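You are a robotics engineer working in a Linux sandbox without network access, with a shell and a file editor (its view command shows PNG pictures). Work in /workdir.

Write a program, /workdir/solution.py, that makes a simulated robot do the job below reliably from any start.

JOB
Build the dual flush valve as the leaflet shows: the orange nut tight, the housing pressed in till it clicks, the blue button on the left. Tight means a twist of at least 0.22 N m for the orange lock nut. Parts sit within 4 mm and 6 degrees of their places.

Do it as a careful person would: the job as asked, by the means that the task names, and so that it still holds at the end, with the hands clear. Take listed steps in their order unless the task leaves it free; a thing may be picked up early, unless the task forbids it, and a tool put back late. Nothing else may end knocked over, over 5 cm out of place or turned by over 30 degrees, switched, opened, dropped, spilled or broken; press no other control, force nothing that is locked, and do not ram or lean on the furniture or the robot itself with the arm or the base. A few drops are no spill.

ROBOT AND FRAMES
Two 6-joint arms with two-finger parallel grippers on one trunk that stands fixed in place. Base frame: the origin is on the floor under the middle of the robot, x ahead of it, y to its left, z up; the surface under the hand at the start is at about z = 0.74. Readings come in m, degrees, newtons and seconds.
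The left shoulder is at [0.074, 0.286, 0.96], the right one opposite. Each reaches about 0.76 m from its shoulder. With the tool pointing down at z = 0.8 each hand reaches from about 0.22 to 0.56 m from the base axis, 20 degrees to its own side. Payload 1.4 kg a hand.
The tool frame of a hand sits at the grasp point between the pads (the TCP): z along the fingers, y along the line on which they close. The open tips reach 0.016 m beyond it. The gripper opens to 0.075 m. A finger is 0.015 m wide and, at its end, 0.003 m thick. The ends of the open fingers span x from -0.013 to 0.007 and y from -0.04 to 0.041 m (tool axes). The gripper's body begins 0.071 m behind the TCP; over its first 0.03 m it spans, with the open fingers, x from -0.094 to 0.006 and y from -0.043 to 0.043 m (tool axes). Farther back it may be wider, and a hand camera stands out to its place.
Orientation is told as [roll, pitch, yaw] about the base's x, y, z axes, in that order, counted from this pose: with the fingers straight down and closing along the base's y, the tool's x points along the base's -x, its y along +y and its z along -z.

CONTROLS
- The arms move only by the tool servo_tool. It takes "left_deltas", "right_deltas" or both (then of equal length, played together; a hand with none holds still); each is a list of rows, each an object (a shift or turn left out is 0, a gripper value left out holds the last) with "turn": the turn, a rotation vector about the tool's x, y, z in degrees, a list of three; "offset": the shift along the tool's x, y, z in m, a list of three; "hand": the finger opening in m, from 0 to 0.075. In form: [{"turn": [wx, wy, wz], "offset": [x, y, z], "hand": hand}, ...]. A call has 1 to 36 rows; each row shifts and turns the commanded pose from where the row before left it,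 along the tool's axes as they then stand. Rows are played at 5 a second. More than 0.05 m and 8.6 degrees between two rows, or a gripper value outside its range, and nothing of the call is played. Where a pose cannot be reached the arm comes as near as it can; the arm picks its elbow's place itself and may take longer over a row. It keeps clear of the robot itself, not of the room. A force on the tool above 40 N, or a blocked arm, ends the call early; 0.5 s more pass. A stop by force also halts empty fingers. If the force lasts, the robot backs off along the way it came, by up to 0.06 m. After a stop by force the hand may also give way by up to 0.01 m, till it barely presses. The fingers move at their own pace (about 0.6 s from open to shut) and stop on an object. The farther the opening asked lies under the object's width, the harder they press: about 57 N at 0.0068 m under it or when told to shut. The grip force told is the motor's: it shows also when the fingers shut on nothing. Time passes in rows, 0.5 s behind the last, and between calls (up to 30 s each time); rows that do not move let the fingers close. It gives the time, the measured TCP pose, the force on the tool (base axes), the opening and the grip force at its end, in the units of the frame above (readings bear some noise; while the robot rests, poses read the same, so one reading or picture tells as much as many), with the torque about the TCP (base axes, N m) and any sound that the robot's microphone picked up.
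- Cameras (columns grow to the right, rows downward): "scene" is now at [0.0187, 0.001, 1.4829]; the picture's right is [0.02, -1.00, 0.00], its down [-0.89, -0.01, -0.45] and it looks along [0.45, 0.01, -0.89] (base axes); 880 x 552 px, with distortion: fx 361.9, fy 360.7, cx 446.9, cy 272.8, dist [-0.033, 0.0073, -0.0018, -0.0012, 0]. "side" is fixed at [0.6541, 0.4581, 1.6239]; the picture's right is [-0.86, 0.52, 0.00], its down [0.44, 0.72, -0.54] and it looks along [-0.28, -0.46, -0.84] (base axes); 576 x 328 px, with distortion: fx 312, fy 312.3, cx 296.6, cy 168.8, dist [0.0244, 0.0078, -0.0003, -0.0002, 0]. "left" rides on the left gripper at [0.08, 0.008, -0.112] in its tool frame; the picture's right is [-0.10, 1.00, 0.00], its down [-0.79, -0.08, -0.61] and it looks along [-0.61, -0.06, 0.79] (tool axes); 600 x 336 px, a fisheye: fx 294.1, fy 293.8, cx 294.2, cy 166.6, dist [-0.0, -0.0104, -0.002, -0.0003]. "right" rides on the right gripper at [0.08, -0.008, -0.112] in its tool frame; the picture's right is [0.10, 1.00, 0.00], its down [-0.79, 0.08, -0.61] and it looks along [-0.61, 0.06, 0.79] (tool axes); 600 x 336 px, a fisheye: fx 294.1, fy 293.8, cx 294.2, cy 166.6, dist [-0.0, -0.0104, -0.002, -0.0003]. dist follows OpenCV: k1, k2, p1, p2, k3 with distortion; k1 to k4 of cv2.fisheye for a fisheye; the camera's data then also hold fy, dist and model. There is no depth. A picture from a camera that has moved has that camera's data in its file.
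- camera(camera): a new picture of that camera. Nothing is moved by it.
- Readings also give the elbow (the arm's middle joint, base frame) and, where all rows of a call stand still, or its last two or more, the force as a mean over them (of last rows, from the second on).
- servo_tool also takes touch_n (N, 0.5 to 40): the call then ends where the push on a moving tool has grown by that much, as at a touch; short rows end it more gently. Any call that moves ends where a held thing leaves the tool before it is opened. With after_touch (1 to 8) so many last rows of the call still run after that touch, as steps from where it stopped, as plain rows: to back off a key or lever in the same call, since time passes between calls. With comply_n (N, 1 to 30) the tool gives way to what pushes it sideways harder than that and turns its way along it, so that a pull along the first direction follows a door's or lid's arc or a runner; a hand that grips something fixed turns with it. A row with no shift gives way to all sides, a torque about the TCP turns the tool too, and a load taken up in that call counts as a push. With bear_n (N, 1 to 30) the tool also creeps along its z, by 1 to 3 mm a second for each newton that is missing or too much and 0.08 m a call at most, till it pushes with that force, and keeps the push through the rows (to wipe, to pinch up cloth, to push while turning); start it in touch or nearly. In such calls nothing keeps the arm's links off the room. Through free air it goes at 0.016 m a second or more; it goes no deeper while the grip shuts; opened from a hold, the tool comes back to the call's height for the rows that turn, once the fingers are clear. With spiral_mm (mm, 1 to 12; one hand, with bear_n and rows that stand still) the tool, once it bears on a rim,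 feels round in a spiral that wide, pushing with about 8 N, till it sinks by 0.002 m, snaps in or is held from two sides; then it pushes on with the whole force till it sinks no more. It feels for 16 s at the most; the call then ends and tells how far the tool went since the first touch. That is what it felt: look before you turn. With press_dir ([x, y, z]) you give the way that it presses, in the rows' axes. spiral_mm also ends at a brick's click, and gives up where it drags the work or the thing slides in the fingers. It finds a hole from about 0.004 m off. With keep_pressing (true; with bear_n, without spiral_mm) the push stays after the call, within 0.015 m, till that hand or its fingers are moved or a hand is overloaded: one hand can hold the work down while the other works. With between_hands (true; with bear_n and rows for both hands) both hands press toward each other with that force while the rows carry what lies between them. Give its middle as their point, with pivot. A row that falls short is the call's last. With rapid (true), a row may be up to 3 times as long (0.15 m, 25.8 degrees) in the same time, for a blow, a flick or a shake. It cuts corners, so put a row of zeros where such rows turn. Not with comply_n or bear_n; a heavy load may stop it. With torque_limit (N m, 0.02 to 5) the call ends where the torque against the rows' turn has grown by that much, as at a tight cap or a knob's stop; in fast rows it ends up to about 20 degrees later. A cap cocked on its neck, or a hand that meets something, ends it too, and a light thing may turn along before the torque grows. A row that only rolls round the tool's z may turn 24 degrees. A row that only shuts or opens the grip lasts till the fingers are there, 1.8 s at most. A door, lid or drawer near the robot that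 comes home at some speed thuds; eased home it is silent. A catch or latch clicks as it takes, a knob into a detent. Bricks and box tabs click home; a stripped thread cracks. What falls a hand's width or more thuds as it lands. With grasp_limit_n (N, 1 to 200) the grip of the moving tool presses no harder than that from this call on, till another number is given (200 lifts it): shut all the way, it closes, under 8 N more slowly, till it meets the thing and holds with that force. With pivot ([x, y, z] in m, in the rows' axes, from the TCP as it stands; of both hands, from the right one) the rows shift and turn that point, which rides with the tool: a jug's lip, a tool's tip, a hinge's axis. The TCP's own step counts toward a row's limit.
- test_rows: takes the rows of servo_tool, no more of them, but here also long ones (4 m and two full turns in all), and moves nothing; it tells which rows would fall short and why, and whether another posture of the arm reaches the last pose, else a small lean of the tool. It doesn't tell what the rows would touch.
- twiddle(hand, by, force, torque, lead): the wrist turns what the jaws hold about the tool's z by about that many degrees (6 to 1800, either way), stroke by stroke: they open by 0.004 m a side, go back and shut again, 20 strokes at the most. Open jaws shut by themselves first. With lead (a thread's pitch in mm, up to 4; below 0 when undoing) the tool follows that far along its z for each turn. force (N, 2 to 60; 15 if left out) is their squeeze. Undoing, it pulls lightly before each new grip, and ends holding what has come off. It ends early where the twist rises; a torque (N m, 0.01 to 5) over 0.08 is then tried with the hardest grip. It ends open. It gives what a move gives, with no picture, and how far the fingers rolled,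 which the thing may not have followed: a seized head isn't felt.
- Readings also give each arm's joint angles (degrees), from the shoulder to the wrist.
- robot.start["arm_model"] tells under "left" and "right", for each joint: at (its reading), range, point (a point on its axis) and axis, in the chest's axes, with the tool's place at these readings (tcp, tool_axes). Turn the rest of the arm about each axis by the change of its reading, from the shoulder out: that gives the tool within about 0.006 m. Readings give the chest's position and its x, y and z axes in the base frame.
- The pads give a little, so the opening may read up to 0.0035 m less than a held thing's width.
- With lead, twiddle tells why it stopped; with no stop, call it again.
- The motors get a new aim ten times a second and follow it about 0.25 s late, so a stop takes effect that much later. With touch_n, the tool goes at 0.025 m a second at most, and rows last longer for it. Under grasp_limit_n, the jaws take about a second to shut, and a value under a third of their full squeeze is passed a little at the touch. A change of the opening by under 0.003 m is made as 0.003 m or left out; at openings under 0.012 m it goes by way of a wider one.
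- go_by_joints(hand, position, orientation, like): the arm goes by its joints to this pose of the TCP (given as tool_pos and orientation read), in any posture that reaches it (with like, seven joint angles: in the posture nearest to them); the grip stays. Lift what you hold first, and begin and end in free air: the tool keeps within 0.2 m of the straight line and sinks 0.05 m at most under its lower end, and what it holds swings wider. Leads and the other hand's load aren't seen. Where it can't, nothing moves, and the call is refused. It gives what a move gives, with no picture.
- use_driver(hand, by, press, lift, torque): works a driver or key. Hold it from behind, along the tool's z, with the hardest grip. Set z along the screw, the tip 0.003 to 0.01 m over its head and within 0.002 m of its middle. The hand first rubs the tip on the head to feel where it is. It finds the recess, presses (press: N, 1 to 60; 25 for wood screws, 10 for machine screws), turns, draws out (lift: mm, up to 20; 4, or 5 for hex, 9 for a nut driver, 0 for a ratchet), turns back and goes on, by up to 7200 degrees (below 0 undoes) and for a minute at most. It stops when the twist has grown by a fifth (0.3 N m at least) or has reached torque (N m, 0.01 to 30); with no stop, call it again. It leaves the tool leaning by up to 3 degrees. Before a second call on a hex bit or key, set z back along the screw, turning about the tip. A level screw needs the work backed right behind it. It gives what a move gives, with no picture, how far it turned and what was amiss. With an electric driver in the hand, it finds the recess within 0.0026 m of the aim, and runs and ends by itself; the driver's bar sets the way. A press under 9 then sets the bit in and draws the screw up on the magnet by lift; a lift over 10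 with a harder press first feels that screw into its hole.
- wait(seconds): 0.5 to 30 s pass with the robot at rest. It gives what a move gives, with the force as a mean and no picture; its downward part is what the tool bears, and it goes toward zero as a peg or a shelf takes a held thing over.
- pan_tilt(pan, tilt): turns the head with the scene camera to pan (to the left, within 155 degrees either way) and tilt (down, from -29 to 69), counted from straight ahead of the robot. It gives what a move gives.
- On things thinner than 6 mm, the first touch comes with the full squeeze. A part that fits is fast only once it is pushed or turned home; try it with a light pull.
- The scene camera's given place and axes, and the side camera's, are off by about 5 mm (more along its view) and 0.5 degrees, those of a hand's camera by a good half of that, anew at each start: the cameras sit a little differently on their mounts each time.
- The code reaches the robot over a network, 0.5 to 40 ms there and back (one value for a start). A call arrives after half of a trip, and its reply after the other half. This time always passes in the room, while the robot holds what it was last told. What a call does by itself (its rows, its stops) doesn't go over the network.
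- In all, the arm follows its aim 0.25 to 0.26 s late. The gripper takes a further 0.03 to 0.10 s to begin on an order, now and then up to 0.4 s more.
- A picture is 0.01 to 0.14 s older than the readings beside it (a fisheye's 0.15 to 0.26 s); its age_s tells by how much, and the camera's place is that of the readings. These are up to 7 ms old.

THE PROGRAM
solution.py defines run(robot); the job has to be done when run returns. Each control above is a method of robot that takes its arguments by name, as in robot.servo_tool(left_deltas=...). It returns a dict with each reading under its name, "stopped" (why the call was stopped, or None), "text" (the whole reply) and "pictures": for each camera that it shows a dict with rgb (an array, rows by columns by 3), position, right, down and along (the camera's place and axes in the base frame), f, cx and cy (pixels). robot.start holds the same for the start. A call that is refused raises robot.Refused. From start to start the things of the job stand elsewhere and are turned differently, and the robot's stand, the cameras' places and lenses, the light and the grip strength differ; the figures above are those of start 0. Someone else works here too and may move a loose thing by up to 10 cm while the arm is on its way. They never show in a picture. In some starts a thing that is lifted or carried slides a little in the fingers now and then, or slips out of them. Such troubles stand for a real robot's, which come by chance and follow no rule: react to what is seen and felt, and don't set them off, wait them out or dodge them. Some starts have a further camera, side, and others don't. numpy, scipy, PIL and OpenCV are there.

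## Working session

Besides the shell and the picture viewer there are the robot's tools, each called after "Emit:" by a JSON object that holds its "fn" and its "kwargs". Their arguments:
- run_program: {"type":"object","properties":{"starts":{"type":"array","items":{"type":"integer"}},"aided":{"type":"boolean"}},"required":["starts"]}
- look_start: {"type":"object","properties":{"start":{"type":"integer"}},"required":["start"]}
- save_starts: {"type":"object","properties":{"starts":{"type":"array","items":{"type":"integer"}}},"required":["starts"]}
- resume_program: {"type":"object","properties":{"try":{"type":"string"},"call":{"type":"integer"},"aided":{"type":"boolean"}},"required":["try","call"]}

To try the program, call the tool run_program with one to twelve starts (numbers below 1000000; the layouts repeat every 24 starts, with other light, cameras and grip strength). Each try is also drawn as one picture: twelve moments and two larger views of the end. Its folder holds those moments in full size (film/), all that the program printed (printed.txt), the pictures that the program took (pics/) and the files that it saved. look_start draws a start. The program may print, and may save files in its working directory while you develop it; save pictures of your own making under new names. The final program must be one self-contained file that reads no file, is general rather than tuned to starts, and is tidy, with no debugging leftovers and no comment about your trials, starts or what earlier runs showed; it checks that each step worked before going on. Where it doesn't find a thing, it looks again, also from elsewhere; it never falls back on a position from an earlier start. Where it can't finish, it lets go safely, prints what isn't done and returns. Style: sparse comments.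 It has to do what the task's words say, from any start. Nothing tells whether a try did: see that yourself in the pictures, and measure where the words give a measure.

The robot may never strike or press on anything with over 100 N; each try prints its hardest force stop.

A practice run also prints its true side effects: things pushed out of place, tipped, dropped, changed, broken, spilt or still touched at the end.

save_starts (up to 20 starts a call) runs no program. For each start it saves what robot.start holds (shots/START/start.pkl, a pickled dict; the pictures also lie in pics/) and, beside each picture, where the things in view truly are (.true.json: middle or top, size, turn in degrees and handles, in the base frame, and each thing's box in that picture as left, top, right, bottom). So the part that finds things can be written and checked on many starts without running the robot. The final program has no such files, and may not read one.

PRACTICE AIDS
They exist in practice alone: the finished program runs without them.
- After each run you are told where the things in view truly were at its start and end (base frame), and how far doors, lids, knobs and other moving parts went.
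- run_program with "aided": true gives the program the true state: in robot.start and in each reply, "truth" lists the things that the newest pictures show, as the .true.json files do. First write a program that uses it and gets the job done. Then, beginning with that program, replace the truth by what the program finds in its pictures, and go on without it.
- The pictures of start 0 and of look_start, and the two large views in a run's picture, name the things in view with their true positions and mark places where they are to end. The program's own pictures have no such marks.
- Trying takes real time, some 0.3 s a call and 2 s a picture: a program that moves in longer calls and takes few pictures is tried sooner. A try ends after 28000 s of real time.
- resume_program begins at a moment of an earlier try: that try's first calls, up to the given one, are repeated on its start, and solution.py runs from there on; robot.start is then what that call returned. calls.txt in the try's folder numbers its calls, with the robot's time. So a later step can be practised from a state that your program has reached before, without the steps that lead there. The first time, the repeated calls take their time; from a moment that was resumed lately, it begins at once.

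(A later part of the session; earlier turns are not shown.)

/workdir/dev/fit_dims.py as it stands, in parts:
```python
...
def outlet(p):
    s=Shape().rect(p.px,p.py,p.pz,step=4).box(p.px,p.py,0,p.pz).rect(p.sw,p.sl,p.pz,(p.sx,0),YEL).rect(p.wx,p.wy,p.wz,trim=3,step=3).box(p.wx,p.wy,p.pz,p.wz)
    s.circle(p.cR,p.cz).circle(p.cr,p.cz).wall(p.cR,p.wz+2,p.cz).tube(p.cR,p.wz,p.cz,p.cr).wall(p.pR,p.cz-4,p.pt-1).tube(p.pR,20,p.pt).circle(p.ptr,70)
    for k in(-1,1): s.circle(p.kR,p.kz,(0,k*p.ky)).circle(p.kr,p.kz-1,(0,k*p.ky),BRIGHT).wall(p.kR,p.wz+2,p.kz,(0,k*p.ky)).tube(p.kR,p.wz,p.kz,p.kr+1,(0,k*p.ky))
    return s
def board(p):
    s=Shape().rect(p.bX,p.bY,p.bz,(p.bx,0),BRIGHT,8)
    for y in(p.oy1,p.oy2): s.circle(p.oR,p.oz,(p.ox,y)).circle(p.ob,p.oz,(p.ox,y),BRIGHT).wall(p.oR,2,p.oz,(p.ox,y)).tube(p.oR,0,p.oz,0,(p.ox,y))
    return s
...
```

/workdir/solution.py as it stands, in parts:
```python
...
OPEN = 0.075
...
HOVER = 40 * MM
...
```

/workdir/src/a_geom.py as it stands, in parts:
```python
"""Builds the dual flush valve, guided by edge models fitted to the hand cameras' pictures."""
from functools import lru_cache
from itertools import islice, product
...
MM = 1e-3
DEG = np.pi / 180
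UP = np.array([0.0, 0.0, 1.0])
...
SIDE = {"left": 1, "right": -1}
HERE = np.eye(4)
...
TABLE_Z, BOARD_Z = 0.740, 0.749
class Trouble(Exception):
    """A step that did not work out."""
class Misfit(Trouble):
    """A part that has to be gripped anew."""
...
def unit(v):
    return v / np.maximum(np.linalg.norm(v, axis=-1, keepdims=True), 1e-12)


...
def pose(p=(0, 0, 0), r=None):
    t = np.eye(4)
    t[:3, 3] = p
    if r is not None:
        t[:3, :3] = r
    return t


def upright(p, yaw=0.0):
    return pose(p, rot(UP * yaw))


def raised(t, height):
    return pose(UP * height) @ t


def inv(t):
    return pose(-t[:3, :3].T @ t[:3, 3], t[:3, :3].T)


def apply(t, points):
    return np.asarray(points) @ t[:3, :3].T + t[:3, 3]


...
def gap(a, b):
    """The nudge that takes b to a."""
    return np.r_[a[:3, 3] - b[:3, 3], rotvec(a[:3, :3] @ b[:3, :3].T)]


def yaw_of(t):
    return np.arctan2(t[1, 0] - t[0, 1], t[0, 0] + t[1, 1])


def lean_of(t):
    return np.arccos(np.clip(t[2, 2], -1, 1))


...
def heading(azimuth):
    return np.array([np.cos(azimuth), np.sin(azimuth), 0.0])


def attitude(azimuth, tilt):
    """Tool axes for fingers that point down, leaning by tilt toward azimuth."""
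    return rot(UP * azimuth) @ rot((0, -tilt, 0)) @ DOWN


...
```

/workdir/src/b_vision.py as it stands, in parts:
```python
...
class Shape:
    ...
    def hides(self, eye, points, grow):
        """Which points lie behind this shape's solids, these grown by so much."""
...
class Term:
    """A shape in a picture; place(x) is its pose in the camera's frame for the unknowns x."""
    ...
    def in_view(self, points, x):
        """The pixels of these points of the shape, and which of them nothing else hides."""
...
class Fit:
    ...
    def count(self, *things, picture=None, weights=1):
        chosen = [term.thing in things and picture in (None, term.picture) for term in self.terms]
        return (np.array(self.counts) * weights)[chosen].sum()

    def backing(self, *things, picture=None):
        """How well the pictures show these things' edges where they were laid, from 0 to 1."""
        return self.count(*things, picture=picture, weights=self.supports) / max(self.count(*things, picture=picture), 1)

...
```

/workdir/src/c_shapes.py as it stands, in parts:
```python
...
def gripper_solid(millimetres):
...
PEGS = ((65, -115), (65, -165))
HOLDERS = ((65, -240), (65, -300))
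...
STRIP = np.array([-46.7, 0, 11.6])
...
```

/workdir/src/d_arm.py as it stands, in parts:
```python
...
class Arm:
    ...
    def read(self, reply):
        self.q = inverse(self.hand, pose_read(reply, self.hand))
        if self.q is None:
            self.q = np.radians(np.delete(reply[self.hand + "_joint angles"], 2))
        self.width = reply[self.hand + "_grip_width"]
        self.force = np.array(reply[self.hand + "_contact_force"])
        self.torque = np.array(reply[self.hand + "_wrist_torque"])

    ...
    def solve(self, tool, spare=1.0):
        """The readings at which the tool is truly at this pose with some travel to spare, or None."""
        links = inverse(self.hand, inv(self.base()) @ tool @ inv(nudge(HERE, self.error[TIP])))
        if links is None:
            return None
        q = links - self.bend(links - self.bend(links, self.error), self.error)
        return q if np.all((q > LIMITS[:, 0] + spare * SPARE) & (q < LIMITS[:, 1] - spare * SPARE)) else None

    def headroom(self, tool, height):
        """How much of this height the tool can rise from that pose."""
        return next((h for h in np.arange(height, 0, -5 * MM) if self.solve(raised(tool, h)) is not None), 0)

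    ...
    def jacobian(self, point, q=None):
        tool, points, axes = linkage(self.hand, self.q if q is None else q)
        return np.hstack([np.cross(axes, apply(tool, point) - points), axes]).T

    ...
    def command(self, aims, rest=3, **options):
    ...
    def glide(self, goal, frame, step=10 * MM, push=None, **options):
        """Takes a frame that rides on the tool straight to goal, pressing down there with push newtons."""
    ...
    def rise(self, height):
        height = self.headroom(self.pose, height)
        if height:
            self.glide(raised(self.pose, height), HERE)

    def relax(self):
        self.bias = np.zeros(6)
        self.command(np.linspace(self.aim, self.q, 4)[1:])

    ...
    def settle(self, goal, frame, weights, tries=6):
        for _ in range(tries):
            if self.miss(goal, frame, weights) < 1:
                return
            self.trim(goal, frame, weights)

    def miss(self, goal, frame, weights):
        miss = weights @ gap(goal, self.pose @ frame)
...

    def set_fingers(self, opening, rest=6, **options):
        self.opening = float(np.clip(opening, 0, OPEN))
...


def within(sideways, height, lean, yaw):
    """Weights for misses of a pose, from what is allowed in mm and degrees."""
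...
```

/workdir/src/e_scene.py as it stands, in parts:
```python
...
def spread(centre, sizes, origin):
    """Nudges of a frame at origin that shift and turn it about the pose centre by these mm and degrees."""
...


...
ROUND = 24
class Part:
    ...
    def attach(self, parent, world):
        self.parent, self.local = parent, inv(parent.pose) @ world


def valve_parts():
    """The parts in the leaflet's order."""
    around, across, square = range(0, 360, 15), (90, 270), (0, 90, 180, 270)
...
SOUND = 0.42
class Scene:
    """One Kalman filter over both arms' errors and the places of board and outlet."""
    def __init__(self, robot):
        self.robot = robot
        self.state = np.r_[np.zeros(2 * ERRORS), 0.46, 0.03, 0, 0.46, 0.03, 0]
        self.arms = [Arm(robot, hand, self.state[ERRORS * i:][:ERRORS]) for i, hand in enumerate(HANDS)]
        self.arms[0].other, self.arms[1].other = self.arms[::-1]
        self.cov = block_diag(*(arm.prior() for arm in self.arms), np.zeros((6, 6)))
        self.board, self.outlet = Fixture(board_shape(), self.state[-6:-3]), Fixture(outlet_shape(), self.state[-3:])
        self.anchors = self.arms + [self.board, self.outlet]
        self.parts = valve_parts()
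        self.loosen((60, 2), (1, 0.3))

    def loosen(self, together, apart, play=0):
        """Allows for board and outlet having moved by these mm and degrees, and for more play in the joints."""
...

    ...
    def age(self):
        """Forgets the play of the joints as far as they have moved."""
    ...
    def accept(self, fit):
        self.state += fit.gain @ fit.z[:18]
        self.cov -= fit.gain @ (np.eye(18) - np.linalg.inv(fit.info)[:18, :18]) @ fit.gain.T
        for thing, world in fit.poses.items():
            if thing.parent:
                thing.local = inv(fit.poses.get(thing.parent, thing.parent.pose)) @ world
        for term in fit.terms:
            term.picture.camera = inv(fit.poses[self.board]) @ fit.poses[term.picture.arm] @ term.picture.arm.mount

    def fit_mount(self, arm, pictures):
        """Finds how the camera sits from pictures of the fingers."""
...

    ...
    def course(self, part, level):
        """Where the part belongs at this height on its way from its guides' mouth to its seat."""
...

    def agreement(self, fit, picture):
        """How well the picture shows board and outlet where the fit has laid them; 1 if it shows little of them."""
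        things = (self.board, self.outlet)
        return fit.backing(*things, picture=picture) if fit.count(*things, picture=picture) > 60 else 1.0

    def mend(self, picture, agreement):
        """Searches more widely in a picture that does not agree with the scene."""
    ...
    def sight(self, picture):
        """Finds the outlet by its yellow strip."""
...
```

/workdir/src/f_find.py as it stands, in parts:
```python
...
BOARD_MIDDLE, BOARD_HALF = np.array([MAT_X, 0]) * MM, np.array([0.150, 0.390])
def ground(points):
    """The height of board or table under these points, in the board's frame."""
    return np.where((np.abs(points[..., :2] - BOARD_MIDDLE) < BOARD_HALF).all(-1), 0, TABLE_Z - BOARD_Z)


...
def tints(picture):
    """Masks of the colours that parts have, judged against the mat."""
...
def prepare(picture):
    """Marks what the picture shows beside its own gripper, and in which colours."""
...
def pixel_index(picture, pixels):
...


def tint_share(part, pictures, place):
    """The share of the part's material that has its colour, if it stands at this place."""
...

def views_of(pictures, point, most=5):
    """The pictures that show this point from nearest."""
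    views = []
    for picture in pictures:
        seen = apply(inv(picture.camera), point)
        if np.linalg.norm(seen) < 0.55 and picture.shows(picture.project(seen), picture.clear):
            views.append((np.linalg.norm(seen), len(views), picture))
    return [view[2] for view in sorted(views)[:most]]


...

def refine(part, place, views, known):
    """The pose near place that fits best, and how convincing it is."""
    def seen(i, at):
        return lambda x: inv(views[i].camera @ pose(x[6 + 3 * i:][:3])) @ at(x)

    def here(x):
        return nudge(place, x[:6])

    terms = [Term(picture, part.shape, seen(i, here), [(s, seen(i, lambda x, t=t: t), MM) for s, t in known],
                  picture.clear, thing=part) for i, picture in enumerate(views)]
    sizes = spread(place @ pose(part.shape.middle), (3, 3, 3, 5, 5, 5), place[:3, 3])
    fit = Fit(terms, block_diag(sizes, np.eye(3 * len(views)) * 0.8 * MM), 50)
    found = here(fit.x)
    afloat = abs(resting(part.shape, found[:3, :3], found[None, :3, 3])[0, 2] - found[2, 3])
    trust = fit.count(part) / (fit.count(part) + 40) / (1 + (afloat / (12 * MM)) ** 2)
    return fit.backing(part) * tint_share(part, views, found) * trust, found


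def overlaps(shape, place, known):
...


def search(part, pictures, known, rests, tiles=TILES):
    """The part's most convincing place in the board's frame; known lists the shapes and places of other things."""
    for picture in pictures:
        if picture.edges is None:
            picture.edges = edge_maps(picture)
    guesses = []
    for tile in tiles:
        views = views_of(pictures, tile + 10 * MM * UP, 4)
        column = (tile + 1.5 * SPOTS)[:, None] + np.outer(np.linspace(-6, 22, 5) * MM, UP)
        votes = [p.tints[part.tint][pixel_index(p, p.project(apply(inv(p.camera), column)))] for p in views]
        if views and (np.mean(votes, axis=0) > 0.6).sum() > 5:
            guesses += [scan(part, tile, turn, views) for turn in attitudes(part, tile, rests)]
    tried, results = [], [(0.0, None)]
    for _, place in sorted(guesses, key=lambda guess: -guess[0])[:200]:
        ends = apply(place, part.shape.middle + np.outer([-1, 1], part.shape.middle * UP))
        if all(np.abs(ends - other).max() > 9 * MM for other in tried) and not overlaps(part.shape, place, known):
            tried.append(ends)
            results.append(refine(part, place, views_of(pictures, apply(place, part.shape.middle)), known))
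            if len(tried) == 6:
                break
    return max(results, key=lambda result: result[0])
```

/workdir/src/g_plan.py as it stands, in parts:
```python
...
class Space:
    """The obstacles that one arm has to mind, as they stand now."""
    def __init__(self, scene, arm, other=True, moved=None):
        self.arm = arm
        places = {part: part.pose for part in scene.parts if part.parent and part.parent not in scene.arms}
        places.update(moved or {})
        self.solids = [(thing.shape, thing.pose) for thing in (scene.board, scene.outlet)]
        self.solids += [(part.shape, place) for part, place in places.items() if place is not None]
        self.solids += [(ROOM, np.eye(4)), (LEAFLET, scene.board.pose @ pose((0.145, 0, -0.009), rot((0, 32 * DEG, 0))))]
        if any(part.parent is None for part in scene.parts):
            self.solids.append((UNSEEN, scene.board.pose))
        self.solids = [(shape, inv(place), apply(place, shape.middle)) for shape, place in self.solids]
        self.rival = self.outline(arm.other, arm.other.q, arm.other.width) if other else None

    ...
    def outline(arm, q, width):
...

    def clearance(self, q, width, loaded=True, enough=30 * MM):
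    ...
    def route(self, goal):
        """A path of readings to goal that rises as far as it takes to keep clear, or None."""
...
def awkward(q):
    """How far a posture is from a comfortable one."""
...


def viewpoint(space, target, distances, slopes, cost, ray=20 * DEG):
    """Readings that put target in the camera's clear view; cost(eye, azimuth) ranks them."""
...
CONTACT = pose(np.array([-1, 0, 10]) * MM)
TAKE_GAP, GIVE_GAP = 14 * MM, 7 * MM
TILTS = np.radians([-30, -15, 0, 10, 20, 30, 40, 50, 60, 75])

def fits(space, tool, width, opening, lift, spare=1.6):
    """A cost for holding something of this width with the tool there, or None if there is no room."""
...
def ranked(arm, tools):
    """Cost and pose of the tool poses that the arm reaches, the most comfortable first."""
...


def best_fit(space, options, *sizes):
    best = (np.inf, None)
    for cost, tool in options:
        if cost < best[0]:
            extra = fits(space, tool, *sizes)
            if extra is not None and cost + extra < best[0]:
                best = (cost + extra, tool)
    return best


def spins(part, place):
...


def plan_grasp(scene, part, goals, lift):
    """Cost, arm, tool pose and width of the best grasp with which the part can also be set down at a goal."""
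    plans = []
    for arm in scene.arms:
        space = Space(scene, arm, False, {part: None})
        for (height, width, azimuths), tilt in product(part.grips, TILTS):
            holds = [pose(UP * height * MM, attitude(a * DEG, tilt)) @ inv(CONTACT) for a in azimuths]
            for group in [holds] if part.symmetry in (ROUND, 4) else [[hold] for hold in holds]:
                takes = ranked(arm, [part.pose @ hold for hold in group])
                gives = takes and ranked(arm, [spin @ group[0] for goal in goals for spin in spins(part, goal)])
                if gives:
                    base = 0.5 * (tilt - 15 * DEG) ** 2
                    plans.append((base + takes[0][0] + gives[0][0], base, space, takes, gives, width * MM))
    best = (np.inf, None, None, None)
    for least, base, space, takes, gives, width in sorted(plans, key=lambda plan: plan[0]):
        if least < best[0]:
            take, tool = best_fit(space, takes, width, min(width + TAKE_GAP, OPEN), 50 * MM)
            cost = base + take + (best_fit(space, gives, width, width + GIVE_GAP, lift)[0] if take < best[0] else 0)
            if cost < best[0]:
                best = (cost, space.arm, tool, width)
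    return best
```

```bash
cd /workdir && python - <<'EOF'
def sub(f,a,b,n=1):
    s=open(f).read(); assert a in s,(f,a); open(f,'w').write(s.replace(a,b) if n==0 else s.replace(a,b,n))
f='src/e_scene.py'
sub(f,'''        self.parts = valve_parts()
''','''        self.parts, self.blind = valve_parts(), True
''')
sub(f,'''        for thing, world in fit.poses.items():
            if thing.parent:
                thing.local = inv(fit.poses.get(thing.parent, thing.parent.pose)) @ world
''','''        for thing in fit.poses:
            if thing.parent:
                thing.follow(fit)
''')
sub(f,'''        self.parent, self.local = parent, inv(parent.pose) @ world
''','''        self.parent, self.local = parent, inv(parent.pose) @ world

    def follow(self, fit):
        self.local = inv(fit.poses.get(self.parent, self.parent.pose)) @ fit.poses[self]
''')
sub(f,'''    def agreement(self''','''    def threaded(self, part):
        """Whether the part is on its guides."""
        off = gap(part.pose, self.course(part, part.level))
        return part.bottom - 8 * MM < part.level < part.entry - 1.5 * MM and np.hypot(*off[:2]) < 14 * MM and lean_of(part.pose) < 14 * DEG

    def misplaced(self, part):
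        """How far the part's foot or top is from its seat."""
        seat = self.course(part, part.bottom)
        off = (part.pose - seat) @ np.array([[0, 0, 0, 1], [0, 0, min(part.height, 80 * MM), 1]]).T
        return max(np.hypot(*off[:2]).max(), abs(off[2, 0]))

    def agreement(self''')
f='src/g_plan.py'
sub(f,"        if any(part.parent is None for part in scene.parts):","        if scene.blind:")
sub(f,'''def plan_grasp(scene, part, goals, lift):
    """Cost, arm, tool pose and width of the best grasp with which the part can also be set down at a goal."""
    plans = []
    for arm in scene.arms:''','''def plan_grasp(scene, part, goals, lift, spare=1.6):
    """Arm, tool pose and width of the best grasp with which the part can also be set down at a goal, or None."""
    plans, top = [], apply(part.pose, part.shape.skin)[:, 2].max()
    for arm in scene.arms:''')
sub(f,'''    best = (np.inf, None, None, None)
''','''    best = (np.inf, None)
''')
s=open(f).read(); a=s.index("            take, tool = best_fit(space, takes")
s=s[:a]+'''            over = max(50 * MM, top - takes[0][1][2, 3] + 35 * MM)
            take, tool = best_fit(space, takes, width, min(width + TAKE_GAP, OPEN), over, spare)
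            cost = base + take + (best_fit(space, gives, width, width + GIVE_GAP, lift, spare)[0] if take < best[0] else 0)
            if cost < best[0]:
                best = (cost, (space.arm, tool, width))
    return best[1]


def plan_setting(scene, part, spare=1.6):
    """The best grasp with which the part can be taken from where it is to its seat, or None."""
    goal = raised(scene.outlet.pose @ part.seat, part.drop)
    return plan_grasp(scene, part, [goal], part.entry - part.bottom - part.drop + HOVER, spare)


def plan_hold(space, part, place, lift):
    """The best tool pose that puts the held part at this place, turned as its symmetry allows, or None."""
    arm = space.arm
    options = ranked(arm, [spin @ inv(part.local) for spin in spins(part, place)])
    return best_fit(space, options, arm.width, min(arm.width + GIVE_GAP, OPEN), lift, 0.6)[1]


def free_spots(scene, part):
    """Points on the board with room for the part, those before the outlet first."""
    spots = apply(scene.board.pose, np.array(list(product(range(-130, 71, 40), range(-320, 321, 40), [0]))) * MM)
    things = [scene.outlet] + [other for other in scene.parts if other.parent and other is not part]
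    skins = [apply(thing.pose, thing.shape.skin) for thing in things] + [apply(scene.board.pose, np.c_[PEGS + HOLDERS, [0] * 4] * MM)]
    room = cdist(spots[:, :2], np.vstack(skins)[:, :2]).min(1)
    spots = spots[room > np.hypot(*part.shape.skin[:, :2].T).max() + 35 * MM]
    return sorted(spots, key=lambda spot: np.linalg.norm(spot[:2] - (0.36, scene.outlet.pose[1, 3] / 2)))


def berths(scene, part):
    """Upright places on the board from which the part can be taken to its seat."""
    kept = part.parent, part.local
    yaws = np.arange(0, 2 * np.pi / part.symmetry - 0.01, 30 * DEG)
    for spot, yaw in product(free_spots(scene, part)[:14], yaws):
        part.attach(scene.board, upright(spot, yaw))
        plan = plan_setting(scene, part, 2.0)
        part.parent, part.local = kept
        if plan:
            yield upright(spot, yaw)
'''
s=s.replace("TILTS = np","HOVER = 35 * MM\nTILTS = np")
open(f,'w').write(s)

f='src/f_find.py'
sub(f,'''def views_of(''','''def trust(fit, part):
    """How well edges and colour show the part where the fit has laid it."""
    hits = seen = 1
    for term in fit.terms:
        if term.thing is part:
            pixels, keep = term.in_view(part.shape.core, fit.x)
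            mask = term.picture.tints["grey" if part.tint == "pale" else part.tint]
            hits, seen = hits + mask[pixel_index(term.picture, pixels[keep])].sum(), seen + keep.sum()
    return fit.backing(part) * (0.3 + 0.7 * hits / seen) * min(fit.count(part) / 30, 1)


def views_of(''')
sub(f,"def refine(part, place, views, known):","def refine(part, place, pictures, known, grounded=True):")
sub(f,'''    terms = [Term(picture, part.shape, seen(i, here)''','''    views = views_of(pictures, apply(place, part.shape.middle))
    if not views:
        return 0.0, place
    terms = [Term(picture, part.shape, seen(i, here)''')
sub(f,'''    afloat = abs(''','''    afloat = grounded * abs(''')
sub(f,'''    trust = fit.count(part) / (fit.count(part) + 40) / (1 + (afloat / (12 * MM)) ** 2)
    return fit.backing(part) * tint_share(part, views, found) * trust, found''','''    weight = fit.count(part) / (fit.count(part) + 40) / (1 + (afloat / (12 * MM)) ** 2)
    return fit.backing(part) * tint_share(part, views, found) * weight, found''')
sub(f,"refine(part, place, views_of(pictures, apply(place, part.shape.middle)), known)","refine(part, place, pictures, known)")
sub(f,'''    """The height of board or table under these points, in the board's frame."""
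    return np.where((np.abs(points[..., :2] - BOARD_MIDDLE) < BOARD_HALF).all(-1), 0, TABLE_Z - BOARD_Z)''','''    """The height of table, board or outlet plate under these points, in the board's frame."""
    on_board, on_plate = (np.abs(points[..., :2] - BOARD_MIDDLE) < BOARD_HALF), np.abs(points[..., :2]) < (0.055, 0.075)
    return np.where(on_board.all(-1), STRIP[2] * MM * on_plate.all(-1), TABLE_Z - BOARD_Z)''')
EOF
cat > src/h_eyes.py <<'EOF'
# ---------------------------------------------------------------- looking around

# Where each arm looks, from the outlet and toward its own side, and from which azimuth.
SURVEY = (((0, 0), -45), ((-0.14, 0.22), 0), ((-0.02, 0.25), 15), ((0.1, 0.22), 0), ((-0.1, 0.36), 0), ((-0.02, 0.12), -75))
WIDER = (((-0.18, 0.04), -40), ((0.07, 0.06), -25), ((0.02, 0.42), 30), ((-0.12, 0.1), -100))
STANDING = [(0, 0, 0)]
FALLEN = [(0, 90, 0), (0, 180, 0), (90, 0, 0)]
SURE, FAINT = 0.3, 0.15


class Eyes:
    """Moves the arms through free space and keeps the scene up to date."""

    def __init__(self, robot):
        self.scene = Scene(robot)
        self.arms, self.parts = self.scene.arms, self.scene.parts
        self.lost, self.surveys = set(self.arms), 0

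    def go(self, arm, tool):
        q = arm.solve(tool, 0.2)
        if q is None:
            raise Misfit("the %s arm does not reach" % arm.hand)
        self.park(arm.other)
        path = Space(self.scene, arm).route(q)
        if path is None:
            raise Trouble("no free way for the %s arm" % arm.hand)
        arm.follow(path)

    def park(self, arm):
        home = arm.solve(pose((0.30, 0.36 * SIDE[arm.hand], 1.02), attitude(0, 45 * DEG)))
        path = Space(self.scene, arm).route(home) if np.abs(home - arm.q).max() > 5 * DEG else None
        if path is not None:
            arm.follow(path)

    def calibrate(self):
        for arm in self.arms + self.arms:
            self.park(arm)
        for arm in self.arms:
            shots = []
            for opening in (0.04, OPEN):
                arm.set_fingers(opening)
                shots.append(self.scene.shoot(arm))
            self.scene.fit_mount(arm, shots)

    def shoot(self, arms):
        pictures = [self.scene.shoot(arm) for arm in arms]
        self.scene.age()
        for picture in pictures:
            if picture.arm in self.lost and self.scene.sight(picture):
                self.lost.remove(picture.arm)
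        return [prepare(picture) for picture in pictures if picture.arm not in self.lost]

    def digest(self, pictures, free, doubted=()):
        """Takes in the pictures; gives those of the free parts that are not about where they were thought to be."""
        scene = self.scene
        fit = scene.fit(pictures, free)
        agreements = [scene.agreement(fit, picture) for picture in pictures]
        if any([scene.mend(*pair) for pair in zip(pictures, agreements) if pair[1] < SOUND]):
            fit = scene.fit(pictures, free)
        for part in free:
            if trust(fit, part) < (0.55 if part in doubted else 0.27):
                wide = scene.fit(pictures, {part: 4 * free[part]}, 250)
                if trust(wide, part) > max(trust(fit, part) + 0.06, 0.22):
                    part.follow(wide)
                    fit = scene.fit(pictures, free)
        missing = [part for part in free if trust(fit, part) < FAINT]
        if missing:
            fit = scene.fit(pictures, {part: free[part] for part in free if part not in missing})
        scene.accept(fit)
        return missing

    def look(self, arms, free=None, doubted=()):
        return self.digest(self.shoot(arms), free or {}, doubted)

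    def view(self, arm, target, azimuth):
        def cost(eye, way):
            return 4 * (way - azimuth) ** 2 + 3 * np.linalg.norm(eye - target) + 4 * abs(np.linalg.norm((eye - target)[:2]) - 0.2)

        arm.opening = OPEN
        space = Space(self.scene, arm)
        for q in islice(viewpoint(space, target, (0.36, 0.4), (15, 25, 35, 45), cost), 6):
            path = space.route(q)
            if path is not None:
                arm.follow(path)
                pictures = self.shoot([arm])
                if pictures:
                    self.digest(pictures, {})
                return pictures
        return []

    def survey(self):
        """Pictures of the whole board, from other places each time."""
        pictures, turn = [], (0, 25, -25)[self.surveys % 3]
        self.scene.blind = True
        try:
            for arm in self.arms:
                side = SIDE[arm.hand]
                self.park(arm.other)
                for (x, y), azimuth in SURVEY + WIDER * (self.surveys > 0):
                    pictures += self.view(arm, apply(self.scene.board.pose, (x, y * side, 0)), (azimuth + turn) * side * DEG)
            self.park(self.arms[1])
        finally:
            self.scene.blind, self.surveys = False, self.surveys + 1
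        if self.lost:
            raise Trouble("the outlet was not found")
        return pictures

    def known(self, but):
        """Shapes and places, in the board's frame, of the other things that stand somewhere."""
        back = inv(self.scene.board.pose)
        things = [self.scene.board, self.scene.outlet] + [p for p in self.parts if p.parent and p.parent not in self.arms]
        return [(thing.shape, back @ thing.pose) for thing in things if thing is not but]

    def identify(self, pictures, wanted):
        """Checks the loose parts and looks for those whose place is not known; the wanted one may be on its guides."""
        scene = self.scene
        for part in self.parts:
            if part.parent is scene.board and refine(part, part.local, pictures, self.known(part))[0] < SURE:
                part.parent = None
        for part in sorted(self.parts, key=lambda part: (part.tint in ("pale", "grey"), -part.height)):
            if part.parent:
                continue
            known, found = self.known(part), (0.0, None)
            for at in HOLDERS if "leg" in part.name else ():
                place = pose(np.r_[at, 0] * MM)
                if found[0] < SURE and not overlaps(part.shape, place, known):
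                    found = refine(part, place, pictures, known)
            for rests in (STANDING, FALLEN[:2 if part.symmetry == ROUND else 3]):
                if found[0] < SURE:
                    found = max(found, search(part, pictures, known, rests), key=lambda result: result[0])
            if found[0] > FAINT:
                part.parent, part.local = scene.board, level(part.shape, found[1])
            if part is wanted and found[0] < SURE:
                places = [scene.course(part, height) for height in np.arange(part.bottom, part.entry + 5 * MM, 6 * MM)]
                score, place = max((refine(part, inv(scene.board.pose) @ place, pictures, known, False) for place in places),
                                   key=lambda result: result[0])
                if score > max(found[0], FAINT):
                    part.attach(scene.outlet, scene.board.pose @ place)

    def locate(self, parts, wanted=None):
        for _ in range(3):
            if not all(part.parent for part in parts):
                self.identify(self.survey(), wanted)


def level(shape, place):
    """The place made exactly upright and put on the ground, if it nearly is so."""
    if lean_of(place) > 5.5 * DEG:
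        return place
    return upright((*place[:2, 3], ground(apply(place, shape.middle))), yaw_of(place))


def lying_spread(part):
    on_ground = lean_of(part.local) < 0.1 * DEG and part.level < 1 * MM
    sizes = (4, 4, 0.5, 0, 0, 4) if on_ground else (4, 4, 2, 3, 3, 3)
    return spread(upright(apply(part.pose, part.shape.middle)), sizes, part.pose[:3, 3])


def held_spread(part):
    return spread(part.parent.pose @ CONTACT, (2, 0.5, 2, 1.5, 4, 1.5), part.pose[:3, 3])


def seated_spread(part, height=0.1):
    shift, lean = part.sway
    return spread(part.pose, (shift, shift, height, lean, lean, 1), part.pose[:3, 3])
EOF
cat > src/i_job.py <<'EOF'
# ---------------------------------------------------------------- setting parts

LIGHT_PUSH = 6
RETRIES = np.array([(0, 0, 0), (0, 0, 0), (0.9, 0.5, 0), (-0.9, 0.5, 0), (0, -1, 0)]) * MM


class Fitter(Eyes):
    """Takes parts and puts them in their places."""

    def lose(self, part):
        if part.parent in self.arms:
            part.parent.held = None
        if part.pressed:
            part.attach(self.scene.outlet, part.pose)
        else:
            part.parent = None

    def fetch(self, part):
        scene = self.scene
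        self.locate([part], part)
        if not part.parent:
            raise Trouble("it was not found")
        plan = plan_setting(scene, part) or plan_setting(scene, part, 1.0)
        if not plan and scene.threaded(part):
            plan = plan_grasp(scene, part, [part.pose], 10 * MM, 0.6)
        plan = plan or plan_grasp(scene, part, list(islice(berths(scene, part), 8)), HOVER, 1.0)
        if not plan:
            self.lose(part)
            raise Trouble("there is no way to grip it")
        self.pick(part, *plan)

    def pick(self, part, arm, tool, width):
        hold, lift = inv(part.pose) @ tool, arm.headroom(tool, 110 * MM)
        top = apply(part.pose, part.shape.skin)[:, 2].max() - (tool @ CONTACT)[2, 3]
        arm.opening = min(width + TAKE_GAP, OPEN)
        self.go(arm, raised(tool, lift))
        for height in (min(top + 18 * MM, 50 * MM), 1.5 * MM, None):
            if self.look([arm], {part: lying_spread(part)}, [part]):
                self.lose(part)
                raise Trouble("it is not where it was")
            tool = steady(part, hold, tool)
            if height:
                arm.glide(raised(tool, height), HERE)
        arm.settle(tool @ CONTACT, CONTACT, within(1.2, 1.0, 2.5, 8 if part.symmetry == ROUND else 2.5))
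        arm.set_fingers(0, 8, grasp_limit_n=part.squeeze)
        if not 0.6 * width < arm.width < width + 3 * MM:
            raise Trouble("the fingers missed it")
        arm.held = part
        part.attach(arm, part.pose)
        part.local[1, 3] -= (part.local @ pose((hold @ CONTACT)[:3, 3]))[1, 3]
        if not self.scene.threaded(part):
            arm.rise(lift)
        self.watch(part, [arm], True)

    def watch(self, part, arms, doubt=False):
        """Looks at a held part and, with both cameras, at its guides."""
        arm = part.parent
        if arm.width < 5 * MM:
            raise Trouble("it has slipped out")
        free = {part: held_spread(part)}
        if len(arms) > 1:
            free.update({guide: seated_spread(guide) for guide in part.guides if not part.pressed})
        if part in self.look(arms, free, free if doubt else ()):
            raise Misfit("it cannot be made out in the fingers")

    def observe(self, part, tools):
        """Brings the other hand's camera to where it sees the part meet its guides."""
        scene, arm, observer = self.scene, part.parent, part.parent.other
        place = tools[0] @ part.local
        rim = part.shape.skin[part.shape.skin[:, 2] < 12 * MM]
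        points = apply(place, np.vstack([rim, rim - 14 * MM * UP]))
        screens = [(gripper_solid(round(arm.width / MM)), inv(tools[0]))]
        screens += [(p.shape, inv(p.pose)) for p in self.parts if p.parent and p is not part and p not in part.guides]
        own = unit((place[:3, 3] - (tools[0] @ arm.mount)[:3, 3])[:2])

        def cost(eye, azimuth):
            hidden = np.any([s.hides(apply(t, eye), apply(t, points), MM) for s, t in screens], axis=0).mean()
            ray = place[:3, 3] - eye
            return 3 * hidden + 3 * (heading(azimuth)[:2] @ own) ** 2 + 8 * np.linalg.norm(ray) + 2 * (unit(ray)[2] + 0.5) ** 2

        observer.opening = OPEN
        around, space = Space(scene, observer), Space(scene, observer)
        postures = [arm.q] + [q for q in (arm.solve(tool, 0) for tool in tools) if q is not None]
        around.rival = np.vstack([Space.outline(arm, q, OPEN) for q in postures])
        for distances in ((0.21, 0.25, 0.3), (0.35, 0.42)):
            for q in islice(viewpoint(around, place[:3, 3], distances, (45, 55, 65, 75), cost), 8):
                path = space.route(q)
                if path is not None:
                    return observer.follow(path)
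        return self.park(observer)

    def present(self, part):
        """Carries the held part over its guides, and gives the turn of it that suits the arm."""
        arm, mouth = part.parent, self.scene.mouth(part)
        if self.scene.threaded(part):
            self.observe(part, [arm.pose, raised(arm.pose, part.bottom - part.level), raised(arm.pose, HOVER)])
            self.watch(part, self.arms, True)
            return max(spins(part, HERE), key=lambda spin: (mouth @ spin)[:3, 0] @ part.pose[:3, 0])
        depth = part.entry - part.bottom - part.drop
        tool = plan_hold(Space(self.scene, arm, False), part, raised(mouth, -depth), depth + 20 * MM)
        if tool is None:
            raise Misfit("it cannot be set in as it is held")
        tools = [raised(tool, depth), tool, raised(tool, arm.headroom(tool, depth + HOVER))]
        spin = inv(mouth) @ tools[0] @ part.local
        self.go(arm, tools[2])
        self.observe(part, tools)
        return spin

    def align(self, part, track, gate):
        """Brings the part just over a gate, on the line along which the shoulder alone will lower it."""
        arm = part.parent
        weights = within(part.play, 2, 2, yaw_play(part))
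        for looks in range(8):
            self.watch(part, self.arms, looks == 0)
            down = arm.jacobian(part.local[:3, 3])[:3, 1]
            weights[:2, 2] = -down[:2] / down[2] * weights[0, 0]
            goal = pose(down / down[2] * 5 * MM) @ track(gate)
            above = part.pose[2, 3] - goal[2, 3]
            if arm.miss(goal, part.local, weights) < 1 + 0.12 * looks:
                break
            if above > 6 * MM:
                arm.glide(raised(goal, 1 * MM if above < 22 * MM else 14 * MM), part.local)
            if above < 22 * MM:
                arm.settle(goal, part.local, 1.25 * weights)

    def plunge(self, part, gate):
        """Lowers the part into a gate by the shoulder alone, so that no other joint jerks."""
        arm = part.parent
        for _ in range(2):
            sink = (part.level - gate + 4 * MM) / -arm.jacobian(part.local[:3, 3])[2, 1]
            if sink > 0.25 * DEG:
                aims = np.tile(arm.aim, (4, 1))
                aims[:, 1] = max(arm.aim[1], arm.q[1] + arm.lags[1, 1]) + np.linspace(0, sink, 4)
                arm.command(aims)

    def drive(self, part, track, floor, hardest):
        """Slides the part down its track to this height, pushing harder while it sticks."""
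        arm, push, gained = part.parent, 0, 0
        for _ in range(30):
            before = part.level
            if before < floor + 0.5 * MM or push > hardest or "snap" in arm.heard:
                break
            step = 9 * MM if gained > 0.5 and not part.snug and before > floor + 11 * MM else 3.5 * MM
            arm.glide(track(before - step), part.local, 4 * MM, push, rest=2)
            gained = (before - part.level) / step
            push = push + 3 if gained < 0.35 else max(push - 3 * (gained > 0.9 and not part.snug), 0)
        arm.relax()

    def thread(self, part, track, gate, floor):
        """Takes the part through a gate and on toward floor."""
        for offset in RETRIES:
            self.align(part, lambda level: pose(offset) @ track(level), gate)
            self.plunge(part, gate)
            self.drive(part, track, floor, LIGHT_PUSH)
            self.watch(part, self.arms, True)
            centred = np.linalg.norm((part.pose - self.scene.mouth(part))[:2, 3]) < 1.3 * MM
            if part.level < gate - (0.8 if part.snug and centred else 2.5) * MM:
                return
            part.parent.glide(track(gate + 8 * MM), part.local)
        raise Misfit("it does not go in")

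    def press(self, part, track):
        """Sends a push fit home."""
        for hardest, slack in ((18, 1.3 * MM), (30, 3 * MM)):
            self.drive(part, track, part.bottom - 14 * MM, hardest)
            self.watch(part, self.arms, True)
            if "snap" in part.parent.heard or part.level < part.bottom + slack:
                part.pressed = True
                return
        raise Misfit("it does not go home")

    def centre(self, part, track):
        arm, weights = part.parent, within(1, 4, 1.5, 2 * yaw_play(part))
        for _ in range(3):
            goal = track(part.level)
            if arm.miss(goal, part.local, weights) > 1:
                arm.glide(goal, part.local)
                arm.settle(goal, part.local, weights, 3)
                self.watch(part, self.arms)

    def insert(self, part):
        def track(level):
            return self.scene.course(part, level) @ spin

        spin = self.present(part)
        part.parent.heard = ""
        for gate, floor in zip(part.gates, np.r_[part.gates[1:] + 7 * MM, part.bottom + part.drop]):
            if part.level > gate - 1.5 * MM:
                self.thread(part, track, gate, floor)
            elif part.level > floor + 1.5 * MM and not part.snug:
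                self.drive(part, track, floor, LIGHT_PUSH + 3)
        if part.snug and not part.pressed:
            self.press(part, track)
        if not part.drop:
            self.centre(part, track)

    def let_go(self, part, parent, lift):
        arm = part.parent
        space, width = Space(self.scene, arm, False), max(arm.width, part.grips[0][1] * MM)
        gaps = [gap for gap in (18 * MM, 12 * MM) if space.clearance(arm.q, width + gap, False) > 2 * MM]
        arm.held = None
        part.attach(parent, part.pose)
        arm.set_fingers(width + max(gaps + [GIVE_GAP]))
        arm.rise(lift)

    def release(self, part):
        """Lets the part go on its guides, and looks how far down it has come to rest."""
        def trial(level):
            part.attach(scene.outlet, raised(seat, level - part.bottom))
            return trust(scene.fit(pictures, {part: seated_spread(part, 0.7)}), part) + 0.04 * (level == part.bottom), level

        scene = self.scene
        seat = scene.course(part, part.bottom)
        off = np.clip(gap(part.pose, seat)[:2], -2 * part.sway[0] * MM, 2 * part.sway[0] * MM)
        seat = upright(seat[:3, 3] + (*off, 0), yaw_of(part.pose))
        levels = np.arange(part.bottom, part.bottom + max(part.level - part.bottom + 1.5 * MM, MM), 4 * MM)
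        self.let_go(part, scene.outlet, min(part.entry - part.bottom + HOVER, 100 * MM))
        pictures = self.shoot(self.arms)
        trial(max(map(trial, levels))[1])
        free = {part: seated_spread(part, 0.5), **{guide: seated_spread(guide) for guide in part.guides if part.drop}}
        if part in self.digest(pictures, free, free):
            self.lose(part)
        elif abs(part.level - part.bottom) < 2.2 * MM:
            part.attach(scene.outlet, raised(part.pose, part.bottom - part.level))

    def set_aside(self, part):
        """Puts the held part down on a free spot of the board."""
        scene, arm = self.scene, part.parent
        arm.rise(HOVER)
        space = Space(scene, arm, False)
        tools = (plan_hold(space, part, place, HOVER) for place in berths(scene, part))
        tool = next((tool for tool in tools if tool is not None), None)
        if tool is None:
            tool = anyhow(space, part, free_spots(scene, part))
        place = tool @ part.local
        self.go(arm, raised(tool, HOVER))
        self.look([arm], {part: held_spread(part)}, [part])
        arm.glide(raised(place, 5 * MM), part.local)
        arm.settle(raised(place, 5 * MM), part.local, within(3, 2, 0.8, 5))
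        self.drive(part, lambda level: raised(place, level + BOARD_Z - place[2, 3]), place[2, 3] - BOARD_Z - 2 * MM, 0)
        self.let_go(part, scene.board, 80 * MM)
        part.local = level(part.shape, part.local)


def anyhow(space, part, spots):
    """A plain pose of the tool that lays the part down, however it is held."""
    arm = space.arm
    for spot, tilt in product(spots, np.radians([20, 40, 0])):
        turn = attitude(np.arctan2(spot[1] - 0.3 * SIDE[arm.hand], spot[0]), tilt)
        skin = apply(pose(r=turn) @ part.local, part.shape.skin)
        tool = pose(spot - (*skin[:, :2].mean(0), skin[:, 2].min()), turn)
        if fits(space, tool, arm.width, min(arm.width + GIVE_GAP, OPEN), HOVER, 0.6) is not None:
            return tool
    raise Trouble("there is no place to put it down")


def yaw_play(part):
    return 20 if part.symmetry == ROUND else np.degrees(part.play * MM / part.shape.skin[:, 1].max()) * 1.2


def steady(part, hold, tool):
    """The tool's pose for this hold on the part, leaving out any turn of a round part about its axis."""
    if part.symmetry != ROUND:
        return part.pose @ hold
    return part.pose @ upright((0, 0, 0), yaw_of(inv(part.pose) @ tool @ inv(hold))) @ hold
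EOF
cat > src/j_run.py <<'EOF'
# ---------------------------------------------------------------- the job

NUT_WIDTH, PITCH, NUT_HOME = 57.4 * MM, 2 * MM, 23.9 * MM
TIGHT, ENOUGH = 0.42, 0.3
TWIST_PER_TURN = 0.04 / DEG


class Job(Fitter):
    def sweep(self, nut):
        """Arm, tilt and the first and last azimuth of the longest stroke with which the nut can be turned."""
        plans, azimuths = [], np.radians(np.arange(150, -151, -10))
        for arm, tilt in product(self.arms, np.radians([40, 46, 52])):
            space, run = Space(self.scene, arm, False, {nut: None}), []
            for azimuth in azimuths:
                q = arm.solve(nut_hold(nut, azimuth, tilt), 2)
                free = q is not None and awkward(q) < 1.2 and min(space.clearance(q, w, False) for w in (NUT_WIDTH, OPEN)) > 1.5 * MM
                run = (run + [(azimuth, awkward(q))])[-13:] if free else []
                if len(run) > 3:
                    plans.append((np.mean(run, axis=0)[1] - 0.2 * len(run), arm, tilt, run[0][0], azimuth))
        if not plans:
            raise Trouble("there is no room to turn it")
        return min(plans, key=lambda plan: plan[0])[1:]

    def swing(self, nut, arm, tilt, azimuth):
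        """Takes the open fingers round to this azimuth, measures the nut's height and puts them on it."""
        arm.opening = OPEN
        if np.linalg.norm(arm.pose[:3, 3] - nut.pose[:3, 3]) < 45 * MM:
            arm.glide(raised(arm.pose, 6 * MM), HERE, rest=0)
        else:
            self.go(arm, raised(nut_hold(nut, azimuth, tilt), arm.headroom(nut_hold(nut, azimuth, tilt), 100 * MM)))
            self.look([arm])
        arm.glide(raised(nut_hold(nut, azimuth, tilt), 6 * MM) @ CONTACT, CONTACT)
        self.scene.loosen((0, 0), (0.3, 0.7))
        self.look([arm], {nut: spread(nut.pose, (0.2, 0.2, 1.0, 0, 0, 0), nut.pose[:3, 3])})
        arm.glide(nut_hold(nut, azimuth, tilt), HERE)
        arm.settle(nut_hold(nut, azimuth, tilt) @ CONTACT, CONTACT, within(2, 1.3, 3, 8), 4)

    def stroke(self, nut, arm, angle, squeeze, idle):
        """Turns the nut clockwise, near its end in small steps; gives the twists met beyond the idle ones."""
        arm.set_fingers(0, 8, grasp_limit_n=squeeze)
        if abs(arm.width - NUT_WIDTH) > 4 * MM:
            raise Trouble("the fingers missed it")
        frame, turned, twists = inv(arm.pose) @ nut.pose, 0, [0]
        while turned < angle - DEG and not is_tight(twists):
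            near = nut.level < NUT_HOME + 1.8 * MM or twists[-1] > 0.15
            step = np.clip((TIGHT - twists[-1]) / TWIST_PER_TURN + DEG, 3 * DEG, 10 * DEG) if near else angle / 2
            turned = min(turned + step, angle)
            arm.glide(nut.pose @ upright((0, 0, 0), -turned), frame, push=2 if squeeze > 12 else 1, rest=2)
            twists.append(arm.torque[2] - np.median(idle or arm.torque[2]))
            if twists[-1] < 0.12:
                idle.append(arm.torque[2])
        arm.relax()
        arm.set_fingers(OPEN, 5)
        nut.attach(self.scene.outlet, raised(nut.pose, -PITCH * turned / (2 * np.pi)))
        return twists

    def back_off(self, nut, arm, tilt, azimuth):
        """Turns a nut that binds a little way back."""
        self.swing(nut, arm, tilt, azimuth)
        arm.set_fingers(0, 8, grasp_limit_n=28)
        arm.glide(nut.pose @ upright((0, 0, 0), 35 * DEG), inv(arm.pose) @ nut.pose)
        arm.set_fingers(OPEN)

    def tighten(self, nut, _):
        arm, tilt, first, last = self.sweep(nut)
        idle, levels = [], []
        for _ in range(int(20 * 120 * DEG / (first - last)) + 15):
            self.swing(nut, arm, tilt, first)
            levels.append(nut.level)
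            slow = len(levels) > 4 and levels[-5] - levels[-1] < PITCH * (first - last) / np.pi
            twists = self.stroke(nut, arm, first - last, 28 if slow or nut.level < NUT_HOME + 1.8 * MM else 14, idle)
            if is_tight(twists) and nut.level < NUT_HOME + 2.5 * MM:
                arm.rise(110 * MM)
                print("The nut is tight: %.2f N m beyond the idle twist." % max(twists))
                return
            if is_tight(twists):
                self.back_off(nut, arm, tilt, last)
        raise Trouble("it does not get tight")

    def install(self, part, attempt):
        scene = self.scene
        allowed = min(2.4 + 0.3 * attempt, 3.6) * MM

        def seated():
            on_outlet = part.parent and part.parent is not scene.board and part.parent not in self.arms
            return on_outlet and scene.misplaced(part) < allowed and part.pressed == part.snug

        if not seated() and part.parent not in self.arms:
            self.locate([part], part)
            if not seated():
                self.fetch(part)
        if not seated():
            self.insert(part)
            self.release(part)
        if not seated():
            raise Trouble("it is not in its place")

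    def recover(self, part, regrip):
        """Brings both hands into a clear state."""
        for arm in self.arms:
            if arm.held and arm.width < 5 * MM:
                self.lose(arm.held)
            if not arm.held:
                if arm.opening < 5 * MM:
                    arm.set_fingers(arm.width + TAKE_GAP)
                if arm.pose[2, 3] < BOARD_Z + 0.22:
                    arm.rise(70 * MM)
        if regrip and part.parent in self.arms:
            if self.scene.threaded(part):
                self.release(part)
            else:
                self.set_aside(part)

    def persist(self, step, part, tries):
        for attempt in range(tries):
            try:
                return step(part, attempt)
            except Trouble as trouble:
                print("The %s: %s." % (part.name, trouble))
                regrip = isinstance(trouble, Misfit) or attempt % 3 == 2 or attempt == tries - 1
            for _ in range(3):
                with suppress(Trouble):
                    self.recover(part, regrip)
                    break
        raise Trouble("the %s could not be finished" % part.name)

    def build(self, todo):
        nut, _, _, bridge, housing, *buttons = self.parts[5:]
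        for _ in range(3):
            with suppress(Trouble):
                self.calibrate()
                self.locate(self.parts)
                break
        for part in self.parts:
            self.persist(self.install, part, 9)
            if part is nut:
                self.persist(self.tighten, nut, 4)
            if part is housing:
                bridge.attach(housing, raised(housing.pose, bridge.bottom - housing.bottom))
            if part in buttons:
                part.attach(housing, part.pose)
            todo.remove(part.name)
        todo.append("centring of the top")
        self.persist(self.install, housing, 5)
        todo.pop()


def nut_hold(nut, azimuth, tilt):
    """The tool's pose on the nut's rim, with the fingertips above the sockets."""
    return pose((*nut.pose[:2, 3], BOARD_Z + max(nut.level + 16 * MM, 46.5 * MM)), attitude(azimuth, tilt)) @ inv(CONTACT)


def is_tight(twists):
    return twists[-1] >= TIGHT or (len(twists) > 4 and min(twists[-4:]) > ENOUGH)


def run(robot):
    job = Job(robot)
    todo = [part.name for part in job.parts]
    try:
        job.build(todo)
        print("The valve is built.")
    except Trouble as trouble:
        print("Stopped: %s. Not done: %s." % (trouble, ", ".join(todo)))
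    for arm in job.arms + job.arms:
        with suppress(Trouble):
            job.park(arm)
EOF
sed -i 's/^from functools import lru_cache/from contextlib import suppress\nfrom functools import lru_cache/' src/a_geom.py; cat dev/fake.py
```

```text
"""Kinematic stand-in for dry runs."""
import pickle,numpy as np
class Fake:
    class Refused(Exception): pass
    def __init__(s,g,start):
        s.g=g; s.start=start; s.T={h:g['pose_read'](start,h) for h in g['HANDS']}; s.w={h:.075 for h in s.T}; s.n=0
        s.M={h:g['inv'](s.T[h])@g['Picture'](start['pictures'][h]).told for h in s.T}
    def reply(s):
        r={'stopped':None,'text':''}
        for h,T in s.T.items():
            r[h+'_tool_pos']=T[:3,3]; r[h+'_orientation']=s.g['Rotation'].from_matrix(T[:3,:3]@s.g['DOWN']).as_euler('xyz',degrees=True)
            r[h+'_grip_width']=s.w[h]; r[h+'_contact_force']=r[h+'_wrist_torque']=[0,0,0]
        return r
    def servo_tool(s,**k):
        s.n+=1
        for h in s.T:
            for r in k.get(h+'_deltas',[]):
                assert np.linalg.norm(r.get('offset',0))<.05 and np.linalg.norm(r.get('turn',0))<8.6
                s.T[h]=s.T[h]@s.g['pose'](r.get('offset',(0,0,0)),s.g['rot'](np.radians(r.get('turn',(0,0,0))))); s.w[h]=r.get('hand',s.w[h])
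        return s.reply()
    def camera(s,camera):
        c=s.T[camera]@s.M[camera]
        return {'pictures':{camera:{**s.start['pictures'][camera],'position':c[:3,3],'right':c[:3,0],'down':c[:3,1],'along':c[:3,2]}}}
```

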